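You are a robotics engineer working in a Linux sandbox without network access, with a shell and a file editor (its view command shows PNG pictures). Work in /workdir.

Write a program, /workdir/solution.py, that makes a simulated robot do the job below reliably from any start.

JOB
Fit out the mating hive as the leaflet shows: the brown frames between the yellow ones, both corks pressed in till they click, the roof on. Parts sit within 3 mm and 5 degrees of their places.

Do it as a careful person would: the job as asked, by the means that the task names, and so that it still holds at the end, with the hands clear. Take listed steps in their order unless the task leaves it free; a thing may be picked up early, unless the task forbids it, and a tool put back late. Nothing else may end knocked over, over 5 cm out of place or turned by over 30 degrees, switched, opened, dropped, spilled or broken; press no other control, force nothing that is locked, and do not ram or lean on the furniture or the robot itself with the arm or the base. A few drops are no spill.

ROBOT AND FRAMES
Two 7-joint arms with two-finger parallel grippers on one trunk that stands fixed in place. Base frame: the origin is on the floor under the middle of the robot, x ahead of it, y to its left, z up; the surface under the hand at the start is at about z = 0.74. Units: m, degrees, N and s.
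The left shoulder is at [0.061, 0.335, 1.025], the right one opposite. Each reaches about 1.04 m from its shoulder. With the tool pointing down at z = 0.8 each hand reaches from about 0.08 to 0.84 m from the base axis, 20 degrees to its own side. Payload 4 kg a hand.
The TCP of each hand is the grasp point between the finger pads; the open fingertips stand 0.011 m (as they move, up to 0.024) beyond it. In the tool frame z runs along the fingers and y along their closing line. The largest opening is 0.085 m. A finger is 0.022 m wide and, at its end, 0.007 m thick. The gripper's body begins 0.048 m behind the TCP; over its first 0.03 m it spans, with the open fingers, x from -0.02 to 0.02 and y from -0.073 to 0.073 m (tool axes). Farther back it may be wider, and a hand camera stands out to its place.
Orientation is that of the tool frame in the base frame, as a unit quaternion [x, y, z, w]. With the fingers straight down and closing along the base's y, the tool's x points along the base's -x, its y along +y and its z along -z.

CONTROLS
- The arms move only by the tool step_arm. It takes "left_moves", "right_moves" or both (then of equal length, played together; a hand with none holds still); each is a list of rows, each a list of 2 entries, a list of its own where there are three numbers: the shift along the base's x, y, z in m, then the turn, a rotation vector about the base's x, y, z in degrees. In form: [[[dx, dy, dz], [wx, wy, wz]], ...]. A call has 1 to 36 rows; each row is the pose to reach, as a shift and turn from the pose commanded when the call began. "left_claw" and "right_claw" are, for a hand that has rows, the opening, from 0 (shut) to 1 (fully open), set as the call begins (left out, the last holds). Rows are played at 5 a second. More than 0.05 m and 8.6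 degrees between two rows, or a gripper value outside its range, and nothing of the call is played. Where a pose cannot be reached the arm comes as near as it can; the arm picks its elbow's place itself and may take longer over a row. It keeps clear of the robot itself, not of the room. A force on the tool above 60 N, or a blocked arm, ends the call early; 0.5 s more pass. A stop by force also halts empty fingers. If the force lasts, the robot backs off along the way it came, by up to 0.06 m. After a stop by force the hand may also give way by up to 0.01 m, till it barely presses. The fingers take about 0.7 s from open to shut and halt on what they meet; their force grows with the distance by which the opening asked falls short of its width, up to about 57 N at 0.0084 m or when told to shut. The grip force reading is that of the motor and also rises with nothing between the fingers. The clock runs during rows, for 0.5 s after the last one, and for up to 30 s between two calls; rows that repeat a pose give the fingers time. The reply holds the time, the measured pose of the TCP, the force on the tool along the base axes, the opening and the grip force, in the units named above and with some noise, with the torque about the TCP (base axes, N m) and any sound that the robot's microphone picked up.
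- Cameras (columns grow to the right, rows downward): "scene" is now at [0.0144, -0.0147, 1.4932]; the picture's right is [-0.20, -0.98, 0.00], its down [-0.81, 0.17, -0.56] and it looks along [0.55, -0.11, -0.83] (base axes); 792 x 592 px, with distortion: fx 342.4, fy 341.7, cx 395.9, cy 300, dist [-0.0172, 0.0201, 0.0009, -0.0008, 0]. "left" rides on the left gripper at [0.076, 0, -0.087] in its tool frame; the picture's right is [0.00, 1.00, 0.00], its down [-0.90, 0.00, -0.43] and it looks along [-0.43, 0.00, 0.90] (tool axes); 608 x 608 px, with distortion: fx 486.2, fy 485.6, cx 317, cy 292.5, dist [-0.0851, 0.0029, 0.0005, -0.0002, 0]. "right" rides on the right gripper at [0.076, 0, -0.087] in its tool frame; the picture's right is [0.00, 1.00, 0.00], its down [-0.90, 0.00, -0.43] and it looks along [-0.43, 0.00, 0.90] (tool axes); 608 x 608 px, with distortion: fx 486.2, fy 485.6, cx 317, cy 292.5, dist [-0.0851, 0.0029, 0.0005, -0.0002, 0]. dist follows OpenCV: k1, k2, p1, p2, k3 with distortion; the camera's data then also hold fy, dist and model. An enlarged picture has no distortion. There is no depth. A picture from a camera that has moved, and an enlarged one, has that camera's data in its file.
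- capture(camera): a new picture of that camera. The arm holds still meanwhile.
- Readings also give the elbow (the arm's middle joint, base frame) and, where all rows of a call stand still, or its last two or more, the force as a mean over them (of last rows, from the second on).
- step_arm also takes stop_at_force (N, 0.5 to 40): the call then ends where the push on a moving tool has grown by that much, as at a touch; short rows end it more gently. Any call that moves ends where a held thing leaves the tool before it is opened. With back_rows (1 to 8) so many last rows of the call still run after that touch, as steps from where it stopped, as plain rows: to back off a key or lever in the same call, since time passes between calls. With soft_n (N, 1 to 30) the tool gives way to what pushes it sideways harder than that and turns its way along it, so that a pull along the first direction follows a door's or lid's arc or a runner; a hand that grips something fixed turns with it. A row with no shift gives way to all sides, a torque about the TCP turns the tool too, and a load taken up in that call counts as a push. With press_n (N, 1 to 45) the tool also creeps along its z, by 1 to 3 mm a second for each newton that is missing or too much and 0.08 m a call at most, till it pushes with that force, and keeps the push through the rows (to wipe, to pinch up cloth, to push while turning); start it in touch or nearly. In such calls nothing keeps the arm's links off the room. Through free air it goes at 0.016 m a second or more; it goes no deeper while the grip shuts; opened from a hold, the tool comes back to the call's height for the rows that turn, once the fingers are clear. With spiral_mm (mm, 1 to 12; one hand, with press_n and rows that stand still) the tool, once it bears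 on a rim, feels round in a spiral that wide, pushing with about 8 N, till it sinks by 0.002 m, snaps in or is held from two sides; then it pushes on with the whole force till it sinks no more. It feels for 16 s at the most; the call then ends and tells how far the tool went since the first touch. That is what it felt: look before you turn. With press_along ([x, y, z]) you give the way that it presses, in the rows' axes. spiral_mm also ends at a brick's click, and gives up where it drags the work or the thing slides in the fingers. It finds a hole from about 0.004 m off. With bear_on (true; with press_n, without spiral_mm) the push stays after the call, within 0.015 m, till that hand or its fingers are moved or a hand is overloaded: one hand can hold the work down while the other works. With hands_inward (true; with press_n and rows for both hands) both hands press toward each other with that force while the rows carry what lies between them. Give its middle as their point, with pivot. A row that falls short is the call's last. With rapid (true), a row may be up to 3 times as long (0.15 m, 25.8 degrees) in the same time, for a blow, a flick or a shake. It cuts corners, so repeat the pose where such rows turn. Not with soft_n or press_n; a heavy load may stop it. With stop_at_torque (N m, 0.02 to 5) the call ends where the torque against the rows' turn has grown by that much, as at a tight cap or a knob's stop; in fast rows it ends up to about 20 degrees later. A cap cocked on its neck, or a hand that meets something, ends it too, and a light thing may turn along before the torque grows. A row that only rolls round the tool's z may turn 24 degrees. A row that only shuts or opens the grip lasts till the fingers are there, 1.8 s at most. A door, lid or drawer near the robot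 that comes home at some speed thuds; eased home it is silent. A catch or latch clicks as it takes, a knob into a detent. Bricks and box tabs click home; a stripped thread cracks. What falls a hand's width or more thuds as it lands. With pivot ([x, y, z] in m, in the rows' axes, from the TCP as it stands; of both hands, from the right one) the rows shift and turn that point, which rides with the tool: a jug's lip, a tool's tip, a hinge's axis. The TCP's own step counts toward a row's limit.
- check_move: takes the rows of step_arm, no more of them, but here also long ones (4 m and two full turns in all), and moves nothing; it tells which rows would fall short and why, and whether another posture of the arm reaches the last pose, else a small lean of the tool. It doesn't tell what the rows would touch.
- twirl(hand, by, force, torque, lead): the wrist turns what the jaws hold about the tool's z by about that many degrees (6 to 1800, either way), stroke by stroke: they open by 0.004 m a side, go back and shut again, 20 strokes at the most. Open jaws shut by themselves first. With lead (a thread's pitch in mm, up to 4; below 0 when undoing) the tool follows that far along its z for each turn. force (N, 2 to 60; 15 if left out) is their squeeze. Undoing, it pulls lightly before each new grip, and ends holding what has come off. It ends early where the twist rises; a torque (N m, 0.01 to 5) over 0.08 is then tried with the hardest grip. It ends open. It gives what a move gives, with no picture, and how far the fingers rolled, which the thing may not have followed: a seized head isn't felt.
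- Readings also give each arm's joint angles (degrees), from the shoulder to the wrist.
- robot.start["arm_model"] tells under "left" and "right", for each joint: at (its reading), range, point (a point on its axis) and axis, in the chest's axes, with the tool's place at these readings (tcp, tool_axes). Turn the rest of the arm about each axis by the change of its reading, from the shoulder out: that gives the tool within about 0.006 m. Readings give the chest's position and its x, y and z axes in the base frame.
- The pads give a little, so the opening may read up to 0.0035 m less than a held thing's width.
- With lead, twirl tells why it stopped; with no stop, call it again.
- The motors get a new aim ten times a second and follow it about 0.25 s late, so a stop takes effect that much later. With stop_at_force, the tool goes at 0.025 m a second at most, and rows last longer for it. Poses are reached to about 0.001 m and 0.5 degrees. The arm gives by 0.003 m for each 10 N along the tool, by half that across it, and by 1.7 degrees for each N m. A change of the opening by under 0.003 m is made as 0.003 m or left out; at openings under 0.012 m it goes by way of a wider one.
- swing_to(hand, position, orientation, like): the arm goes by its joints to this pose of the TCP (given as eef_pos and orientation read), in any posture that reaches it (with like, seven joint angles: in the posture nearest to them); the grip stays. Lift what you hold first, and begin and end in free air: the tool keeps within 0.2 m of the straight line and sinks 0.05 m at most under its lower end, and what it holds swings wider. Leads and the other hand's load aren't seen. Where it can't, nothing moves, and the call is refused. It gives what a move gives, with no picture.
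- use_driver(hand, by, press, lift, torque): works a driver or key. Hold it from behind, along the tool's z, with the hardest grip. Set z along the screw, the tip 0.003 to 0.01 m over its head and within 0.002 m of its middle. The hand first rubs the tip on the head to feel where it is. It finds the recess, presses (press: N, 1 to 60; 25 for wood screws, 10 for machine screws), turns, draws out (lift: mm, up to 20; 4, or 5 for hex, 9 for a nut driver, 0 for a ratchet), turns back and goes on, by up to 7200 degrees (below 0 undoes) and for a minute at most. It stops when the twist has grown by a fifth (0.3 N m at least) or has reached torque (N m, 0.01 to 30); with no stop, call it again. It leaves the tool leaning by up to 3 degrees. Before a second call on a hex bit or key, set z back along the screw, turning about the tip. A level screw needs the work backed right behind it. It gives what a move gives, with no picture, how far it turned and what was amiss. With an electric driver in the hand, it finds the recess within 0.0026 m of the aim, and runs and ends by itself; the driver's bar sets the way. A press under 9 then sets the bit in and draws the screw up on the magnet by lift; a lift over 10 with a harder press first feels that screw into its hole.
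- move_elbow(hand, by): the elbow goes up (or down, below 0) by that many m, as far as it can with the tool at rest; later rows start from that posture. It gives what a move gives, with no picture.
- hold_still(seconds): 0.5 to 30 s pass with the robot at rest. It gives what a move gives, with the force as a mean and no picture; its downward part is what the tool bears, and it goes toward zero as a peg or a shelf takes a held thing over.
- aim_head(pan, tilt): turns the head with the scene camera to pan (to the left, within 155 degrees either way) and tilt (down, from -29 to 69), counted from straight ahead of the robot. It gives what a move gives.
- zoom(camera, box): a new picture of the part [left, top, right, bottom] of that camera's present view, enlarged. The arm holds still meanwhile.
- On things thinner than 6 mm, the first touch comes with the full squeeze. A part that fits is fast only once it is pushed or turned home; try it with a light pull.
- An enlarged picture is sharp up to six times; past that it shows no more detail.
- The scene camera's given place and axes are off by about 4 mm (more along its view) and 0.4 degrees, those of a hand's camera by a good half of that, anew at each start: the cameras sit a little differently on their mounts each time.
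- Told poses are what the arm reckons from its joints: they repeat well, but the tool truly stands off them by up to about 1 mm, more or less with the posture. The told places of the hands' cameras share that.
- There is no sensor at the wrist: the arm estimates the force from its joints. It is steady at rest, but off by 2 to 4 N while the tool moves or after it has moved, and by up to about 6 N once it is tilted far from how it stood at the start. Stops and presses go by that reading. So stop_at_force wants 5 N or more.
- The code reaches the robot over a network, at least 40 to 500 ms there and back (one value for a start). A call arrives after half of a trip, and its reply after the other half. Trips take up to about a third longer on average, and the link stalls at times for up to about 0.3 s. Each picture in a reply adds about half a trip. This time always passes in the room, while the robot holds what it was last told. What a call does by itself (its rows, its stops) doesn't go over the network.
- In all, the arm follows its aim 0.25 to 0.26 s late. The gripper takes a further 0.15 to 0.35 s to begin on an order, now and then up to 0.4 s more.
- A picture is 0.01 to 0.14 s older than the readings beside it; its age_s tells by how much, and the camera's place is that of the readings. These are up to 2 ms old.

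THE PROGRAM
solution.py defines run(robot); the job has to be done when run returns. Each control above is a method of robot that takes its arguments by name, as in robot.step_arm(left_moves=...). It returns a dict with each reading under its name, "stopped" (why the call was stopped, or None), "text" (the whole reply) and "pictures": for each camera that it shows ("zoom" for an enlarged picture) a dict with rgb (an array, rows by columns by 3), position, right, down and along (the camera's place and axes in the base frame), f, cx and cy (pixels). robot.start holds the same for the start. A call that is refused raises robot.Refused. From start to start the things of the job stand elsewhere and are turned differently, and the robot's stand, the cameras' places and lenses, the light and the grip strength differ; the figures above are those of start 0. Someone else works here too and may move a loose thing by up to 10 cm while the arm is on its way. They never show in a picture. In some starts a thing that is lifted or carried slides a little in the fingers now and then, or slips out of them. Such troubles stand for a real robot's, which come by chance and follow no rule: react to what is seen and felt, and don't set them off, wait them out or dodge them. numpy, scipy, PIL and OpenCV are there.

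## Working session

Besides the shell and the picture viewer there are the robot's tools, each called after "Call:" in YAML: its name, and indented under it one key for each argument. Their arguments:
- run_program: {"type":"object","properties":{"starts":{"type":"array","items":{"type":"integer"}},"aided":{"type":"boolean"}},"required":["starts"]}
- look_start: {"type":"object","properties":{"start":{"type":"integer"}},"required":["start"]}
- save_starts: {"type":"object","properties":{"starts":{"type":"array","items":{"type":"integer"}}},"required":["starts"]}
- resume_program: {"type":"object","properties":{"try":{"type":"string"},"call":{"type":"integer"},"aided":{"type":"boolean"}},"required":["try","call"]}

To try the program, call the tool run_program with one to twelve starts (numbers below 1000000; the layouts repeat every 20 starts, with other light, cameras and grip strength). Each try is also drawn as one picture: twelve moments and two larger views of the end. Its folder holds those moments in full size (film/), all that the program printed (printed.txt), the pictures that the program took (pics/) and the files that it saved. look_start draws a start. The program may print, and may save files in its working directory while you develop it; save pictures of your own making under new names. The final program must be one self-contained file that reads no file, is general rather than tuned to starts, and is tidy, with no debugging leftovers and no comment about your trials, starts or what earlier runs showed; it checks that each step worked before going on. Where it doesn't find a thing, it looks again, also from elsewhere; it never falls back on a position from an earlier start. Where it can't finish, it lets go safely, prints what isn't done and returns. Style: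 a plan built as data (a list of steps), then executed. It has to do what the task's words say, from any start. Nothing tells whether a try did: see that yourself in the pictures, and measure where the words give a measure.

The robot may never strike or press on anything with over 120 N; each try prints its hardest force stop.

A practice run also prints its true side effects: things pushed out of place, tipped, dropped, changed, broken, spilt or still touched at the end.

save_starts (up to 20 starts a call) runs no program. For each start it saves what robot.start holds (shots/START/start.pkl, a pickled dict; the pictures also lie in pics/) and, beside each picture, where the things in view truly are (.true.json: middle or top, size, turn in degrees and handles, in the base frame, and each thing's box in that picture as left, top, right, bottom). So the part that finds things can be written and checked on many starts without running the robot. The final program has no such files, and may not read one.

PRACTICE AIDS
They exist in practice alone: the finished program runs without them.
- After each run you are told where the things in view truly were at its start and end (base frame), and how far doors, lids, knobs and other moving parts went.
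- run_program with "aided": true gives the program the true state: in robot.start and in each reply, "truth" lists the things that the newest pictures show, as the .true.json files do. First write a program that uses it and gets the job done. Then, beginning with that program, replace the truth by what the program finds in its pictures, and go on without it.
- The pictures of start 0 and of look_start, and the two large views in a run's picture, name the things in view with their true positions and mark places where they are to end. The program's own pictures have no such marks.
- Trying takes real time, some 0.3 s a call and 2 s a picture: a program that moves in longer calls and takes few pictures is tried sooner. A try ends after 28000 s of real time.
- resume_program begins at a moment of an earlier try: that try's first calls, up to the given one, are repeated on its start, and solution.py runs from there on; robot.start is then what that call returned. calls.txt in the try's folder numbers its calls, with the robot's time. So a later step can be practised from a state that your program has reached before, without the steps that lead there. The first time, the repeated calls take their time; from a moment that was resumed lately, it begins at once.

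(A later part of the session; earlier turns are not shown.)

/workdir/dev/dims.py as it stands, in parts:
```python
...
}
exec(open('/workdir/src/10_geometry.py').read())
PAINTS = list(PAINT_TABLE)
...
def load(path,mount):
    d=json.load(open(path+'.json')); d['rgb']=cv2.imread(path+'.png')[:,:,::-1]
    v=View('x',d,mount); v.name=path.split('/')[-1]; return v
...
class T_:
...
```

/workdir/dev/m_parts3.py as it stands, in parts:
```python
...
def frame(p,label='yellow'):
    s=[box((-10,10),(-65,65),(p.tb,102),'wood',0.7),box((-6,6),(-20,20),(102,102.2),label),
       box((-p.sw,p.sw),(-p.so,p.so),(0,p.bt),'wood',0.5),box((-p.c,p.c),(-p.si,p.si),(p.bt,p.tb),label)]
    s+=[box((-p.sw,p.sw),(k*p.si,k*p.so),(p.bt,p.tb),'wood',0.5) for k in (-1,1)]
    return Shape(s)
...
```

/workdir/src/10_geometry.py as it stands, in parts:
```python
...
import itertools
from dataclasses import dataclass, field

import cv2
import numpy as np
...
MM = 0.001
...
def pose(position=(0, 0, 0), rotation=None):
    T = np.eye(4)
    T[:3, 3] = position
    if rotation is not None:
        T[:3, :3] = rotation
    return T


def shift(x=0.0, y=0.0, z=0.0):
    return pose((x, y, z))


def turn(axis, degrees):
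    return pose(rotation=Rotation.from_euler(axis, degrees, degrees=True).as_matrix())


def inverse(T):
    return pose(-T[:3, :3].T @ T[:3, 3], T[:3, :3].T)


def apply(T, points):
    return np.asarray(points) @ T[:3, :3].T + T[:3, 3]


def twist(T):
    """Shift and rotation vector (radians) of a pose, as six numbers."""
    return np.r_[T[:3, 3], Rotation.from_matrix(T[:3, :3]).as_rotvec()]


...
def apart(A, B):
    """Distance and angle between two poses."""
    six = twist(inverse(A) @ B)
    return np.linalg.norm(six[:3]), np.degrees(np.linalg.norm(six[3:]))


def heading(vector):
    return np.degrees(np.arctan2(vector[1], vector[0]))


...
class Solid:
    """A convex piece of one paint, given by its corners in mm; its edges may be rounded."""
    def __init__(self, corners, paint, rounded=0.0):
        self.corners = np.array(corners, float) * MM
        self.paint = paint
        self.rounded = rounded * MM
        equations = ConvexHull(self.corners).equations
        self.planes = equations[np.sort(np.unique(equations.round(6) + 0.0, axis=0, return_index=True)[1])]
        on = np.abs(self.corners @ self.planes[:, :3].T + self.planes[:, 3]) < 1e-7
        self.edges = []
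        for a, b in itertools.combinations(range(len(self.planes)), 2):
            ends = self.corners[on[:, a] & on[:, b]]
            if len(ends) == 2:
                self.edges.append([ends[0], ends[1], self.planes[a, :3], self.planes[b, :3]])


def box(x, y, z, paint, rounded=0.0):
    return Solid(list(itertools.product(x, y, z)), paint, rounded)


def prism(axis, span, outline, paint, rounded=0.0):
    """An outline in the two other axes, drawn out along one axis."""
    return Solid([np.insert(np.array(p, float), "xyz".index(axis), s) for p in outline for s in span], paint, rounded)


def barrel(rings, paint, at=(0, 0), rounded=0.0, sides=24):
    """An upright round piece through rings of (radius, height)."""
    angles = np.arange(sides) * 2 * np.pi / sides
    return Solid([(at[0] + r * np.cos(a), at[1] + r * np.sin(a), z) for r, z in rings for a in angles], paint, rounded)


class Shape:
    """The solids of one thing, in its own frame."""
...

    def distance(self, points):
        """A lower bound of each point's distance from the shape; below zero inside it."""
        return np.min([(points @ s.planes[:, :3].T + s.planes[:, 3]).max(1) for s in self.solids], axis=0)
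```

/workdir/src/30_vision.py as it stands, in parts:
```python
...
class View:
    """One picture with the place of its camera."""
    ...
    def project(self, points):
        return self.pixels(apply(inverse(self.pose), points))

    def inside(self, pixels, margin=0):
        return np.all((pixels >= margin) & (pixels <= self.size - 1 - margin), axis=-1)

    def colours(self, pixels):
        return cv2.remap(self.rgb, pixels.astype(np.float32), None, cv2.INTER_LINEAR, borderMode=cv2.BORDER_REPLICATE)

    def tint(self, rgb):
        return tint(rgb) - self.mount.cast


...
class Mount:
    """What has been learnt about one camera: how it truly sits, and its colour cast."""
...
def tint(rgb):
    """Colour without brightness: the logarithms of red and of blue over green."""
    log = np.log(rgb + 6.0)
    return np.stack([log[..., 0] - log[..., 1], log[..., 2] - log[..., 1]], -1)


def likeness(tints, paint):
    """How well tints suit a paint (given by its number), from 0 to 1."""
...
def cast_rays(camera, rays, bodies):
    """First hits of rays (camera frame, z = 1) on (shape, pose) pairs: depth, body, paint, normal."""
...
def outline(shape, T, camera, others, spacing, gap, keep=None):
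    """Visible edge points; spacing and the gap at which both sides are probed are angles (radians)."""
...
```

View /tmp/a.png

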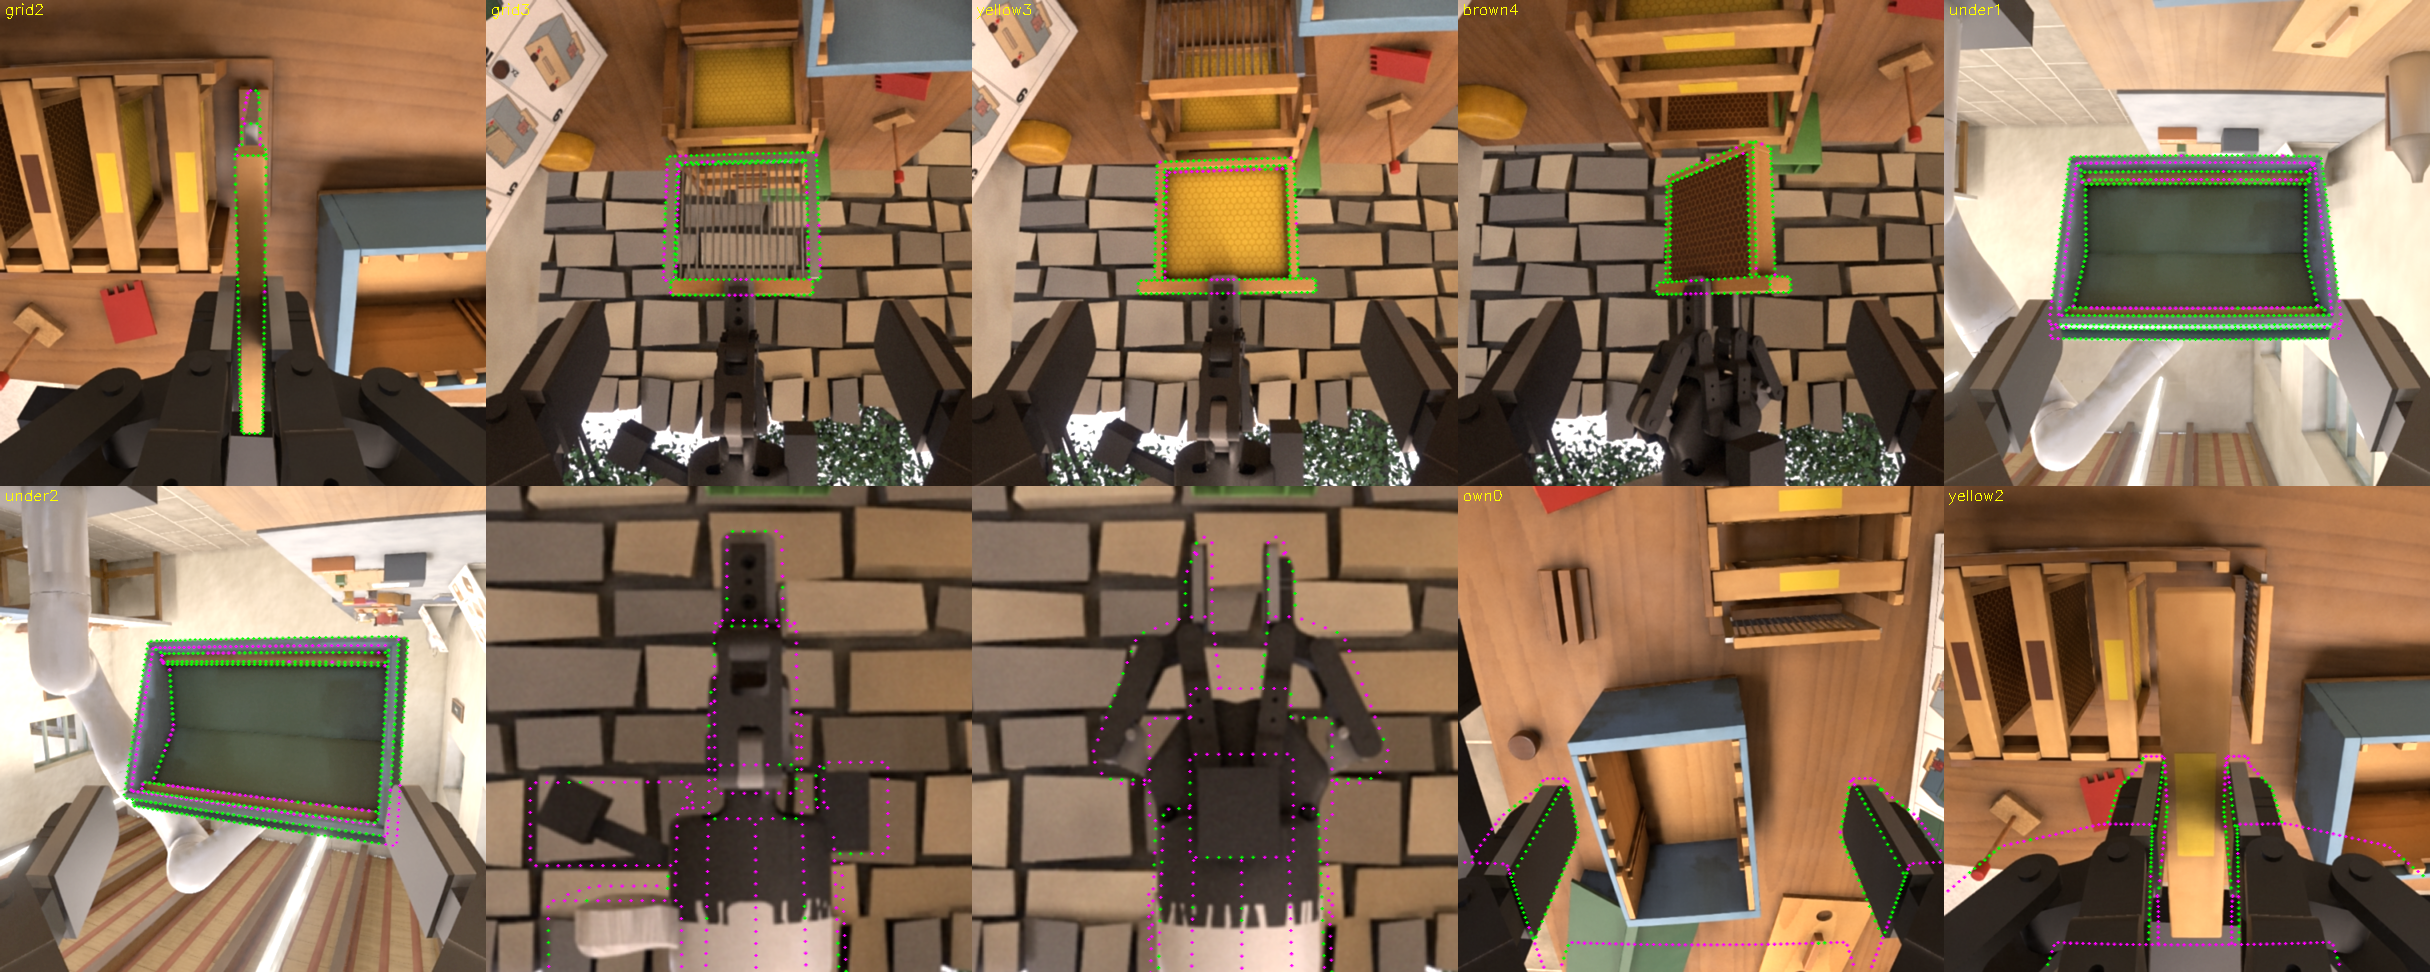

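```bash
cd /workdir
cat > src/20_models.py <<'EOF'


# ---------------------------------------------------------------------------------------------
# The things (sizes in mm; origin at the middle of the underside, z up as the thing is fitted)
# ---------------------------------------------------------------------------------------------

# Each paint's tint when dull and when vivid, and how far a picture may stray from that.
PAINT_TABLE = {
    "any": ((0.0, 0.0), (0.1, 0.1), 99.0),
    "wood": ((0.15, -0.1), (0.55, -0.8), 0.2),
    "blue": ((-0.05, 0.05), (-0.4, 0.3), 0.16),
    "green": ((-0.25, -0.3), (-0.7, -1.0), 0.22),
    "moss": ((-0.08, -0.1), (-0.35, -0.35), 0.14),
    "red": ((0.8, 0.0), (1.5, -0.2), 0.25),
    "yellow": ((0.15, -0.8), (0.2, -1.6), 0.18),
    "brown": ((0.2, -0.05), (0.7, -0.4), 0.2),
    "metal": ((0.0, 0.0), (0.1, 0.1), 99.0),
    "paper": ((0.0, 0.0), (0.15, -0.15), 0.14),
}
PAINTS = list(PAINT_TABLE)
PAINT_TINTS = np.array([row[:2] for row in PAINT_TABLE.values()])
PAINT_SPREAD = np.array([row[2] for row in PAINT_TABLE.values()])

BOTH = (-1, 1)
HIVE_NOTCHES = (-84, -48, -12, 24)
HOLDER_NOTCHES = (-90, -40, 10, 60)


def castellation(notches, first, last):
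    """The teeth between the notches in which frames hang, along both long sides."""
    starts, ends = [first] + [x + 11 for x in notches], [x - 11 for x in notches] + [last]
    return [prism("y", (k * 60, k * 66), [(a, 112), (b, 112), (b, 120), (b - 2 * (b != last), 124),
                                          (a + 2 * (a != first), 124), (a, 120)], "wood")
            for k in BOTH for a, b in zip(starts, ends)]


def hive_shape():
    """The entrance is in the wall toward -y, the feeder's end is toward +x."""
    solids = [box((-114.5, 114.5), (-72, 72), (0, 12), "wood", 0.3), box((-80, 20), (-104, -72), (0, 12), "wood", 1.0),
              box((-49, -11), (-72.2, -72), (12, 21.7), "brown")]
    for k in BOTH:
        post = [(-30 + k * x, z) for x, z in ((25.8, 12), (33, 12), (33, 47.6), (27.8, 47.6), (25.8, 43.5))]
        solids += [box((k * 102.6, k * 114.5), (-72, 72), (12, 124), "blue", 0.5),
                   box((-102.6, 102.6), (k * 66, k * 72), (12, 124), "blue", 0.5),
                   box((-102.6, 102.6), (k * 60, k * 66), (12, 112), "wood"),
                   box((-30 + k * 20, -30 + k * 33), (-79.8, -77.7), (12, 43.5), "metal", 0.3),
                   prism("y", (-77.7, -72), post, "metal")]
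        solids += [box((47 + j * 2.7, 47 + j * 7.7), (k * 55, k * 60), (12, 112), "wood") for j in BOTH]
    return Shape(solids + castellation(HIVE_NOTCHES, -102.6, 102.6))


def holder_shape():
    solids = [box((-120, 120), (-72, 72), (0, 12), "wood", 1.0)]
    for k in BOTH:
        solids += [box((-120, 80), (k * 66, k * 72), (112, 124), "wood", 0.5),
                   box((-120, 80), (k * 60, k * 72), (96, 112), "wood", 0.5),
                   box((-120, -106), (k * 60, k * 72), (12, 96), "wood", 0.5),
                   box((66, 80), (k * 60, k * 72), (12, 96), "wood", 0.5),
                   box((103 + k * 3, 103 + k * 12), (-44, 44), (12, 40), "wood", 0.7)]
    return Shape(solids + castellation(HOLDER_NOTCHES, -120, 80))


def frame_shape(paint, comb):
    return Shape([box((-10, 10), (-65, 65), (92, 102), "wood", 0.7), box((-6, 6), (-20, 20), (102, 102.2), paint),
                  box((-9, 9), (-53, 53), (0, 6), "wood", 0.5), box((-comb, comb), (-47, 47), (6, 92), paint)]
                 + [box((-9, 9), (k * 47, k * 53), (6, 92), "wood", 0.5) for k in BOTH])


def grid_shape():
    return Shape([box((-4, 4), (-53, 53), (98, 110), "wood", 0.7), box((-2, 2), (-50.5, 50.5), (0, 6), "metal", 0.3)]
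                 + [box((-2, 2), (k * 50.5, k * 59), (0, 98), "metal", 0.3) for k in BOTH])


def gate_shape():
    """The back, which slides on the hive's wall, is at y = 0."""
    return Shape([box((-25, 25), (-4, 0), (8, 62), "red"), box((-7, 7), (-22, -4), (44, 61.8), "red", 1.5)]
                 + [box((k * a, k * b), (-4, 0), (0, 8), "red") for k in BOTH for a, b in ((4, 8), (16, 25))])


def feeder_shape():
    solids = [box((-19.4, 19.4), (-55.5, 55.5), (0, 3), "green")]
    for k in BOTH:
        solids += [prism("z", (0, 100), [(k * 19.4, -58), (k * 19.4, 58), (k * 22, 55), (k * 22, -55)], "green", 0.5),
                   box((-19.4, 19.4), (k * 55.5, k * 58), (0, 100), "green", 0.5),
                   box((-19.4, 19.4), (k * 28.2, k * 32.1), (3, 100), "green", 0.3)]
    return Shape(solids)


def float_shape():
    return Shape([box((-17, 17), (-26, 26), (0, 11), "wood", 1.0), barrel([(3, 11), (3, 87)], "wood", sides=16),
                  barrel([(7, 87), (7, 102)], "red", rounded=1.0, sides=16)])


def board_shape():
    return Shape([box((-114.5, 114.5), (-72, 72), (0, 8), "wood"), box((-40, 40), (-7, 7), (8, 24), "wood", 1.5)]
                 + [barrel([(12.6, 8), (12.6, 8.1)], "any", at=(k * 79, 0)) for k in BOTH])


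def cork_shape():
    return Shape([barrel([(16.5, 8), (16.5, 22)], "brown", rounded=1.0),
                  barrel([(9.7, 0), (12.4, 3.4), (12.4, 8)], "wood")])


def roof_shape():
    solids = [box((-132.5, 132.5), (-8, 8), (62, 83), "moss", 1.5)]
    for k in BOTH:
        solids += [box((k * 116.5, k * 124.5), (-82, 82), (0, 28), "blue", 0.5),
                   box((-116.5, 116.5), (k * 74, k * 82), (0, 28), "blue", 0.5),
                   prism("x", (k * 116.5, k * 124.5), [(-82, 28), (82, 28), (0, 62)], "blue"),
                   prism("x", (-132.5, 132.5), [(0, 68.4), (0, 63), (k * 91.5, 27), (k * 92, 32.3)], "moss", 0.3)]
    return Shape(solids)


def rest_shape():
    return Shape([box((-35, 35), (-25, 25), (0, 8), "wood", 1.0)]
                 + [box((-35, 35), (k * 2.8, k * 14), (8, 26), "wood", 0.7) for k in BOTH])


def leaflet_shape():
    return Shape([prism("x", (-210, 210), [(-96, 2), (-93, 0), (41, 263), (38, 265)], "paper")])


def wax_shape():
    return Shape([barrel([(49.5, 0), (49.5, 30), (42, 40)], "yellow")])


def fingertip(gap):
    """How far the fingertips stand beyond the TCP at an opening."""
    return np.sqrt((57.5 * MM) ** 2 - (gap / 2 - 5.5 * MM) ** 2) - 33.5 * MM


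@lru_cache(maxsize=None)
def gripper_shapes(gap_mm):
    """The fingers and the rest of a hand, in the tool's frame."""
    tip, half = fingertip(gap_mm * MM) / MM, gap_mm / 2
    fingers = []
    body = [box((-19, 19), (-40, 40), (-105, -60), "any"), box((-19, 19), (-22, 22), (-62, -47), "any"),
            barrel([(39, -100), (39, -150), (47, -330)], "any", sides=10), box((-58, -30), (-20, 20), (-120, -80), "any"),
            box((30, 100), (-15, 15), (-125, -86), "any"), box((30, 84), (-46, 46), (-172, -138), "any")]
    for k in BOTH:
        pad = [(half, tip), (half + 7, tip), (half + 9, tip - 10), (half + 11, tip - 38), (half, tip - 38)]
        links = [(half, tip - 38), (half + 12, tip - 38), (half + 33, tip - 46), (62 + gap_mm / 6, -72 - gap_mm / 6),
                 (56 + gap_mm / 6, -82 - gap_mm / 6), (10, -88), (5, -78)]
        fingers += [prism("x", (-11, 11), [(k * y, z) for y, z in pad], "any"),
                    prism("x", (-14, 14), [(k * y, z) for y, z in links], "any")]
    return Shape(fingers), Shape(body)


@dataclass(frozen=True)
class Hold:
    """A way to pinch a thing: where, across what (mm), and from which side the fingers come.

    The fingertips reach `bite` beyond the point and open by `play` before and after.  The hand may
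    swing about the closing line by each of `tilts`, and about the upright by each of `spins`.
    """
    point: tuple
    across: tuple
    width: float
    bite: float
    play: float
    tilts: tuple = (0, 10, -10, 20, -20, 30, -30)
    spins: tuple = (0,)
    toward: tuple = (0, 0, -1)
    cost: float = 0.0


@dataclass(eq=False)
class Kind:
    """What is known about a sort of thing: shape, turn (degrees) after which it looks the same, holds."""
    shape: Shape
    symmetry: int
    holds: tuple = ()
    lies: tuple = (np.eye(4),)


def lying(shape, rotation):
    """The pose of a shape that is turned so and rests on the plane z = 0, its middle over the origin."""
    middle = apply(rotation, shape.middle)
    return shift(-middle[0], -middle[1], -apply(rotation, shape.corners)[:, 2].min()) @ rotation


ANY_SPIN = tuple(range(0, 180, 15))
FRAME_HOLDS = (Hold((0, 0, 97), (1, 0, 0), 20, 6, 10),)

HIVE = Kind(hive_shape(), 360)
HOLDER = Kind(holder_shape(), 360)
BROWN_FRAME = Kind(frame_shape("brown", 8.5), 180, FRAME_HOLDS, ())
YELLOW_FRAME = Kind(frame_shape("yellow", 1.4), 180, FRAME_HOLDS, ())
GRID = Kind(grid_shape(), 180, (Hold((0, 0, 104), (1, 0, 0), 8, 10, 10, (0, 10, -10, 20, -20, 30, -30, 40, -40)),), ())
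GATE = Kind(gate_shape(), 360,
            (Hold((0, -15, 53), (1, 0, 0), 14, 6, 14, (4, -4, 10, -10, 20, -20, 30, -30)),
             Hold((0, -2, 44), (1, 0, 0), 50, 7, 14, (0, 12, -12, 24, -24), toward=(0, -0.92, -0.39))),
            (lying(gate_shape(), turn("x", 67.2)),))
FEEDER = Kind(feeder_shape(), 180, (Hold((0, 30.1, 92), (0, 1, 0), 4, 8, 10, (0, 8, -8, 15, -15)),))
FLOAT = Kind(float_shape(), 180, (Hold((0, 0, 94.5), (1, 0, 0), 14, 8, 12, spins=ANY_SPIN),))
BOARD = Kind(board_shape(), 180, (Hold((0, 0, 18), (0, 1, 0), 14, 4, 16),))
CORK = Kind(cork_shape(), 0, (Hold((0, 0, 16), (1, 0, 0), 33, 3.5, 12, (0, 10, -10), ANY_SPIN),))
ROOF = Kind(roof_shape(), 180, (Hold((0, 0, 76), (0, 1, 0), 16, 5, 14),))
REST = Kind(rest_shape(), 180)
LEAFLET = Kind(leaflet_shape(), 360)
WAX = Kind(wax_shape(), 0)
EOF
python3 - <<'EOF'
s=open('src/10_geometry.py').read()
s=s.replace("from dataclasses import dataclass, field\n","from dataclasses import dataclass, field\nfrom functools import lru_cache\n")
s=s.replace('''                self.edges.append([ends[0], ends[1], self.planes[a, :3], self.planes[b, :3]])
''','''                self.edges.append([ends[0], ends[1], self.planes[a, :3], self.planes[b, :3]])

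    def moved(self, T):
        return Solid(apply(T, self.corners) / MM, self.paint, self.rounded / MM)
''')
s=s.replace('''    def distance(self, points):''','''    @cached_property
    def skeleton(self):
        """Points along all edges, no more than 8 mm apart."""
        points = np.vstack([np.linspace(a, b, int(np.linalg.norm(b - a) / (8 * MM)) + 2) for a, b, _, _ in self.edges])
        return points[np.unique((points / (2 * MM)).round(), axis=0, return_index=True)[1]]

    def distance(self, points):''').replace("import lru_cache","import cached_property, lru_cache")
open('src/10_geometry.py','w').write(s)
EOF
cat > src/35_search.py <<'EOF'


# ---------------------------------------------------------------------------------------------
# Searching the table for a shape
# ---------------------------------------------------------------------------------------------

DIRECTIONS = 8


@lru_cache(maxsize=64)
def stencil(shape, lie):
    """A shape as seen from above when it lies so: edge points with their directions, and painted spots."""
    T = np.reshape(lie, (4, 4))
    height = 10.0
    camera = shift(z=height) @ turn("x", 180)
    line = outline(shape, T, camera, [], shape.radius / 25 / height, 0.7 * MM / height)
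    edges = np.c_[apply(T, line.points), heading((line.tangents @ T[:3, :3].T).T) + 90]
    ticks = np.linspace(-1.3, 1.3, 90) * shape.radius / height
    rays = np.array([(u, v, 1.0) for u in ticks for v in ticks])
    depth, body, paint, _ = cast_rays(camera, rays, [(shape, T)])
    spots = np.c_[apply(camera, rays * np.minimum(depth, height)[:, None]), paint][body == 0]
    for table in (edges, spots):
        table[:, 2] = (table[:, 2] / (4 * MM)).round() * 4 * MM
    levels, counts = np.unique(edges[:, 2], return_counts=True)
    levels = levels[np.argsort(-counts)[:6]]
    edges, spots = edges[np.isin(edges[:, 2], levels)], spots[np.isin(spots[:, 2], levels)]
    edges = edges[np.linspace(0, len(edges) - 1, min(len(edges), 70)).astype(int)]
    paints = [p for p in np.unique(spots[:, 3]) if PAINT_SPREAD[int(p)] < 1]
    spots = [spots[spots[:, 3] == p] for p in paints]
    return edges, [s[np.linspace(0, len(s) - 1, 11).astype(int)] for s in spots]


class Chart:
    """Views laid out on level planes over a patch of the table: edge directions and tints, cell by cell."""

    def __init__(self, views, low, high, cell):
        self.views, self.cell = views, cell
        self.xs, self.ys = (np.arange(a, b, cell) for a, b in zip(low, high))
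        self.layers = {}

    def layer(self, z):
        key = round(z / MM)
        if key not in self.layers:
            grid = np.stack(np.broadcast_arrays(self.xs[:, None], self.ys[None], z), -1)
            shape = grid.shape[:2]
            tensor, tints = np.zeros(shape + (3,), np.float32), np.full(shape + (2,), 9, np.float32)
            best = np.zeros(shape)
            for view in self.views:
                pixels = view.project(grid)
                room = np.minimum(pixels, view.size - 1 - pixels).min(2) - 3
                use = room > best
                if not use.any():
                    continue
                best[use] = room[use]
                span = self.cell * view.focal[0] / np.linalg.norm(grid[use].mean(0) - view.pose[:3, 3])
                soft = cv2.GaussianBlur(view.rgb, (0, 0), max(0.3, 0.35 * span))
                rgb = cv2.remap(soft, pixels.astype(np.float32), None, cv2.INTER_LINEAR, borderMode=cv2.BORDER_REPLICATE)
                log = np.log(rgb + 12)
                dx, dy = (cv2.Sobel(log, cv2.CV_32F, a, b, scale=0.125) for a, b in ((0, 1), (1, 0)))
                tensor[use] = np.stack([(dx * dx).sum(2), (dx * dy).sum(2), (dy * dy).sum(2)], -1)[use]
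                tints[use] = view.tint(rgb)[use]
            xx, xy, yy = np.moveaxis(tensor, 2, 0)
            total = xx + yy + 0.07 ** 2
            edges = []
            for angle in np.arange(DIRECTIONS) * 2 * np.pi / DIRECTIONS:
                along = np.maximum((np.cos(angle) * (xx - yy) + 2 * np.sin(angle) * xy) / total, 0).astype(np.float32)
                edges.append(0.5 * (along + cv2.dilate(along, np.ones((3, 3), np.uint8))))
            self.layers[key] = edges, tints, {}
        return self.layers[key]

    def paint(self, z, paint):
        _, tints, paints = self.layer(z)
        if paint not in paints:
            paints[paint] = likeness(tints, paint).astype(np.float32)
        return paints[paint]

    def search(self, shape, lie, yaws, count):
        """The poses, best first, at which the shape would explain the chart; it lies as `lie`, moved and turned."""
        edges, spots = stencil(shape, tuple(lie.ravel().round(4)))
        rim = int(np.abs(np.linalg.norm(edges[:, :2], axis=1)).max() / self.cell) + 2
        rows, columns = len(self.xs) - 2 * rim, len(self.ys) - 2 * rim
        if min(rows, columns) < 1:
            return []
        best, best_yaw = np.zeros((rows, columns), np.float32), np.zeros((rows, columns))
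        for yaw in yaws:
            def cells(points):
                return np.clip((points[:, :2] @ turn("z", yaw)[:2, :2].T / self.cell).round().astype(int), -rim, rim) + rim

            score = np.zeros_like(best)
            for (i, j), (_, _, z, angle) in zip(cells(edges), edges):
                direction = int(round((angle + yaw) / 180 * DIRECTIONS)) % DIRECTIONS
                score += self.layer(z)[0][direction][i:i + rows, j:j + columns]
            score /= len(edges)
            for patch in spots:
                fits = sum(self.paint(z, int(paint))[i:i + rows, j:j + columns]
                           for (i, j), (_, _, z, paint) in zip(cells(patch), patch))
                score *= 0.3 + 0.7 / len(patch) * fits
            better = score > best
            best[better], best_yaw[better] = score[better], yaw
        found = []
        clear = max(2, int(min(0.5 * shape.radius, 12 * MM) / self.cell))
        for _ in range(count):
            i, j = np.unravel_index(best.argmax(), best.shape)
            if best[i, j] < 0.15:
                break
            found.append(shift(self.xs[i + rim], self.ys[j + rim]) @ turn("z", best_yaw[i, j]) @ lie)
            best[max(0, i - clear):i + clear + 1, max(0, j - clear):j + clear + 1] = 0
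        return found


def paint_agreement(thing, views, others):
    """How well the seen faces of a thing have their paints, for the paint that does worst."""
    scores = {}
    for view in views:
        corners = apply(inverse(view.pose) @ thing.pose, thing.shape.corners)
        flat = np.clip(corners[:, :2] / np.maximum(corners[:, 2:], 0.02), -1.2, 1.2)
        us, vs = (np.linspace(a, b, 40) for a, b in zip(flat.min(0), flat.max(0)))
        rays = np.stack(np.broadcast_arrays(us[:, None], vs[None], 1.0), -1).reshape(-1, 3)
        bodies = [(t.shape, t.pose) for t in [thing] + list(others)] + view.blockers
        _, body, paint, _ = cast_rays(view.pose, rays, bodies)
        pixels = view.pixels(rays)
        tints = view.tint(view.colours(pixels[None])[0])
        seen = (body == 0) & view.inside(pixels)
        for number in np.unique(paint[seen]):
            scores.setdefault(number, []).extend(likeness(tints[seen & (paint == number)], number))
    return min([np.mean(s) for s in scores.values() if len(s) >= 12], default=0.0)
EOF
cat > dev/lib.py <<'EOF'
import json, glob, pickle, time, sys, os
for f in sorted(glob.glob('/workdir/src/*.py')): exec(compile(open(f).read(),f,'exec'))
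np.set_printoptions(suppress=True,linewidth=160)
exec('def load'+open('/workdir/dev/dims.py').read().split('def load')[1])
KINDS={'mating hive':HIVE,'frame holder':HOLDER,'foundation frame':YELLOW_FRAME,'comb frame':BROWN_FRAME,'queen grid':GRID,'syrup feeder':FEEDER,'feeder float':FLOAT,'entrance gate':GATE,'crown board':BOARD,'hive roof':ROOF,'feed hole cork':CORK,'gate rest':REST,'leaflet':LEAFLET,'beeswax cake':WAX}
def true_pose(t):
    k=KINDS[t['name']]; mid=k.shape.middle.copy()
    if t['name']=='leaflet': mid[1]=0
    return shift(*t['centre'])@turn('z',t['yaw'])@turn('x',t['tilt'] if t['name']=='entrance gate' else 0)@shift(*-mid)
def truth(s):
    T={}
    for c in ['scene','left','right']:
        for t in json.load(open(f'/workdir/shots/{s}/pics/000_{c}.true.json'))['things']:
            if t['name'] in KINDS: T[(t['name'],tuple(t['centre']))]=t
    out=[]
    for t in T.values():
        o=T_(KINDS[t['name']].shape,true_pose(t)); o.name=t['name']; out.append(o)
    return out
def start_views(s):
    d=pickle.load(open(f'/workdir/shots/{s}/start.pkl','rb'))
    V={c:View(c,p,Mount()) for c,p in d['pictures'].items()}
    bl=[(sh,pose(d[h+'_eef_pos'],Rotation.from_quat(d[h+'_orientation']).as_matrix())) for h in ('left','right') for sh in gripper_shapes(85)]
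    for c,v in V.items(): v.blockers=bl; v.name=f'{s}{c}'
    return V,d
EOF
cat > dev/tints.py <<'EOF'
exec(open('/workdir/dev/lib.py').read())
import collections
S=collections.defaultdict(list)
for s in range(20):
    V,d=start_views(s); th=truth(s)
    print(s,[round(d['pictures'][c]['f']) for c in V], np.round(twist(inverse(V['left'].blockers[0][1])@V['left'].told),3), end=' | ') if s<4 else None
    for c,v in V.items():
        us=np.arange(-1.1,1.1,0.012); rays=np.array([(a,b,1) for a in us for b in us]); px=v.pixels(rays); ok=v.inside(px,5); rays=rays[ok]; px=px[ok]
        tab=Shape([box((300,750),(-400,400),(700,739),'metal')])
        dp,b,p,n=cast_rays(v.pose,rays,[(t.shape,t.pose) for t in th]+[(tab,np.eye(4))]+v.blockers)
        ti=tint(v.colours(px[None])[0])
        for k,t in enumerate(th+[None]):
            for q in np.unique(p[b==k]):
                m=(b==k)&(p==q)
                if m.sum()>12: S[(t.name if t else 'table',PAINTS[q])].append(np.median(ti[m],0))
print()
for k in sorted(S):
    a=np.array(S[k]); print(k,len(a),'rg',np.percentile(a[:,0],[0,10,50,90,100]).round(2),'bg',np.percentile(a[:,1],[0,10,50,90,100]).round(2))
EOF
python3 dev/tints.py
```

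```text
0 [342, 486, 486] [ 0.075 -0.    -0.088 -0.349 -0.347  1.541] | 1 [384, 486, 486] [ 0.075 -0.001 -0.088 -0.35  -0.35   1.545] | 2 [328, 486, 486] [ 0.074  0.001 -0.088 -0.349 -0.347  1.541] | 3 [349, 486, 486] [ 0.077 -0.001 -0.088 -0.346 -0.348  1.54 ] | 
('beeswax cake', 'yellow') 2 rg [0.41 0.41 0.43 0.45 0.45] bg [-1.21 -1.21 -1.19 -1.17 -1.17]
('comb frame', 'brown') 66 rg [0.36 0.42 0.49 0.57 0.65] bg [-0.92 -0.81 -0.66 -0.52 -0.44]
('comb frame', 'wood') 76 rg [0.3  0.33 0.36 0.41 0.47] bg [-0.7  -0.61 -0.55 -0.48 -0.44]
('crown board', 'any') 15 rg [0.29 0.33 0.36 0.48 0.54] bg [-0.59 -0.57 -0.51 -0.42 -0.39]
('crown board', 'wood') 40 rg [0.27 0.29 0.33 0.4  0.49] bg [-0.65 -0.61 -0.55 -0.5  -0.45]
('entrance gate', 'red') 35 rg [0.69 0.82 1.   1.12 1.19] bg [-0.41 -0.39 -0.31 -0.15 -0.12]
('feed hole cork', 'brown') 42 rg [0.19 0.22 0.34 0.43 0.49] bg [-0.42 -0.38 -0.26 -0.15 -0.12]
('feeder float', 'red') 9 rg [0.73 0.77 0.94 1.   1.02] bg [-0.44 -0.42 -0.34 -0.26 -0.24]
('feeder float', 'wood') 34 rg [0.26 0.29 0.32 0.39 0.44] bg [-0.55 -0.52 -0.48 -0.42 -0.4 ]
('foundation frame', 'wood') 75 rg [0.3  0.31 0.35 0.4  0.43] bg [-0.75 -0.63 -0.56 -0.51 -0.46]
('foundation frame', 'yellow') 46 rg [0.2  0.22 0.27 0.4  0.5 ] bg [-1.21 -1.18 -1.1  -0.93 -0.82]
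('frame holder', 'wood') 41 rg [0.33 0.37 0.42 0.47 0.49] bg [-0.7  -0.64 -0.57 -0.52 -0.42]
('gate rest', 'wood') 37 rg [0.19 0.3  0.36 0.44 0.52] bg [-0.58 -0.55 -0.45 -0.29 -0.18]
('hive roof', 'blue') 14 rg [-0.12 -0.09  0.    0.2   0.28] bg [-0.34 -0.24 -0.21 -0.06 -0.02]
('hive roof', 'moss') 40 rg [-0.24 -0.22 -0.15 -0.08 -0.01] bg [-0.38 -0.32 -0.24 -0.19 -0.15]
('leaflet', 'paper') 12 rg [0.06 0.06 0.09 0.16 0.2 ] bg [-0.17 -0.17 -0.14 -0.11 -0.06]
('mating hive', 'blue') 58 rg [-0.19 -0.15 -0.1  -0.03  0.04] bg [-0.13 -0.01  0.04  0.11  0.2 ]
('mating hive', 'metal') 30 rg [0.02 0.07 0.28 0.37 0.46] bg [-0.54 -0.49 -0.35 -0.1   0.  ]
('mating hive', 'wood') 58 rg [0.3  0.32 0.37 0.43 0.53] bg [-0.66 -0.6  -0.54 -0.48 -0.37]
('queen grid', 'metal') 17 rg [0.3  0.31 0.32 0.39 0.4 ] bg [-0.54 -0.51 -0.44 -0.39 -0.35]
('queen grid', 'wood') 20 rg [0.3  0.31 0.35 0.38 0.42] bg [-0.59 -0.57 -0.54 -0.5  -0.44]
('syrup feeder', 'green') 38 rg [-0.39 -0.37 -0.33 -0.24  0.23] bg [-0.88 -0.86 -0.8  -0.71 -0.54]
('table', 'metal') 60 rg [0.28 0.32 0.35 0.42 0.5 ] bg [-0.51 -0.48 -0.42 -0.37 -0.32]
```

```bash
cd /workdir; ls -la . src dev runs; wc -l src/*
```

```text
.:
total 48
drwxr-xr-x  9 agent agent 4096 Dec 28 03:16 .
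drwxr-xr-x 22 root  root  4096 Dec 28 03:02 ..
drwxr-xr-x  2 agent agent 4096 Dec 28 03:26 dev
drwxr-xr-x  2 agent agent 4096 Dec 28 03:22 geo
drwxr-xr-x  2 agent agent 4096 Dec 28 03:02 pics
drwxr-xr-x  6 agent agent 4096 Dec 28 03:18 runs
drwxr-xr-x 22 agent agent 4096 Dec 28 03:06 shots
-rw-r--r--  1 agent agent 4477 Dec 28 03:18 solution.py
drwxr-xr-x  2 agent agent 4096 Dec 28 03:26 src
drwxr-xr-x  3 agent agent 4096 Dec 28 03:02 start0

dev:
total 60
drwxr-xr-x 2 agent agent 4096 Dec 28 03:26 .
drwxr-xr-x 9 agent agent 4096 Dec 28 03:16 ..
-rw-r--r-- 1 agent agent 4063 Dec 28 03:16 dims.py
-rw-r--r-- 1 agent agent 1739 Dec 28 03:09 explib.py
-rw-r--r-- 1 agent agent  256 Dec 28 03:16 hive_pose.npy
-rw-r--r-- 1 agent agent 1495 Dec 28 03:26 lib.py
-rw-r--r-- 1 agent agent 2293 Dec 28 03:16 m_hive.py
-rw-r--r-- 1 agent agent 1303 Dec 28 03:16 m_hive2.py
-rw-r--r-- 1 agent agent 2709 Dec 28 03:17 m_parts.py
-rw-r--r-- 1 agent agent 2820 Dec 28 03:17 m_parts2.py
-rw-r--r-- 1 agent agent 3785 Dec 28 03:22 m_parts3.py
-rw-r--r-- 1 agent agent  568 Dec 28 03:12 mont.py
-rw-r--r-- 1 agent agent  256 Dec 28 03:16 mount_left.npy
-rw-r--r-- 1 agent agent  344 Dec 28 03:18 name_pics.py
-rw-r--r-- 1 agent agent 1066 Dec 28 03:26 tints.py

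runs:
total 24
drwxr-xr-x 6 agent agent 4096 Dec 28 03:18 .
drwxr-xr-x 9 agent agent 4096 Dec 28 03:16 ..
drwxr-xr-x 3 agent agent 4096 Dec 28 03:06 002_start1
drwxr-xr-x 4 agent agent 4096 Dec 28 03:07 003_start1
drwxr-xr-x 4 agent agent 4096 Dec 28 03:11 004_start1
drwxr-xr-x 4 agent agent 4096 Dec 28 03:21 005_start1

src:
total 52
drwxr-xr-x 2 agent agent  4096 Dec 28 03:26 .
drwxr-xr-x 9 agent agent  4096 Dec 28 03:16 ..
-rw-r--r-- 1 agent agent  4898 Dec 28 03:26 10_geometry.py
-rw-r--r-- 1 agent agent  9442 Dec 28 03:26 20_models.py
-rw-r--r-- 1 agent agent 14558 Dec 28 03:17 30_vision.py
-rw-r--r-- 1 agent agent  6660 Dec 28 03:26 35_search.py
  136 src/10_geometry.py
  201 src/20_models.py
  296 src/30_vision.py
  126 src/35_search.py
  759 total
```

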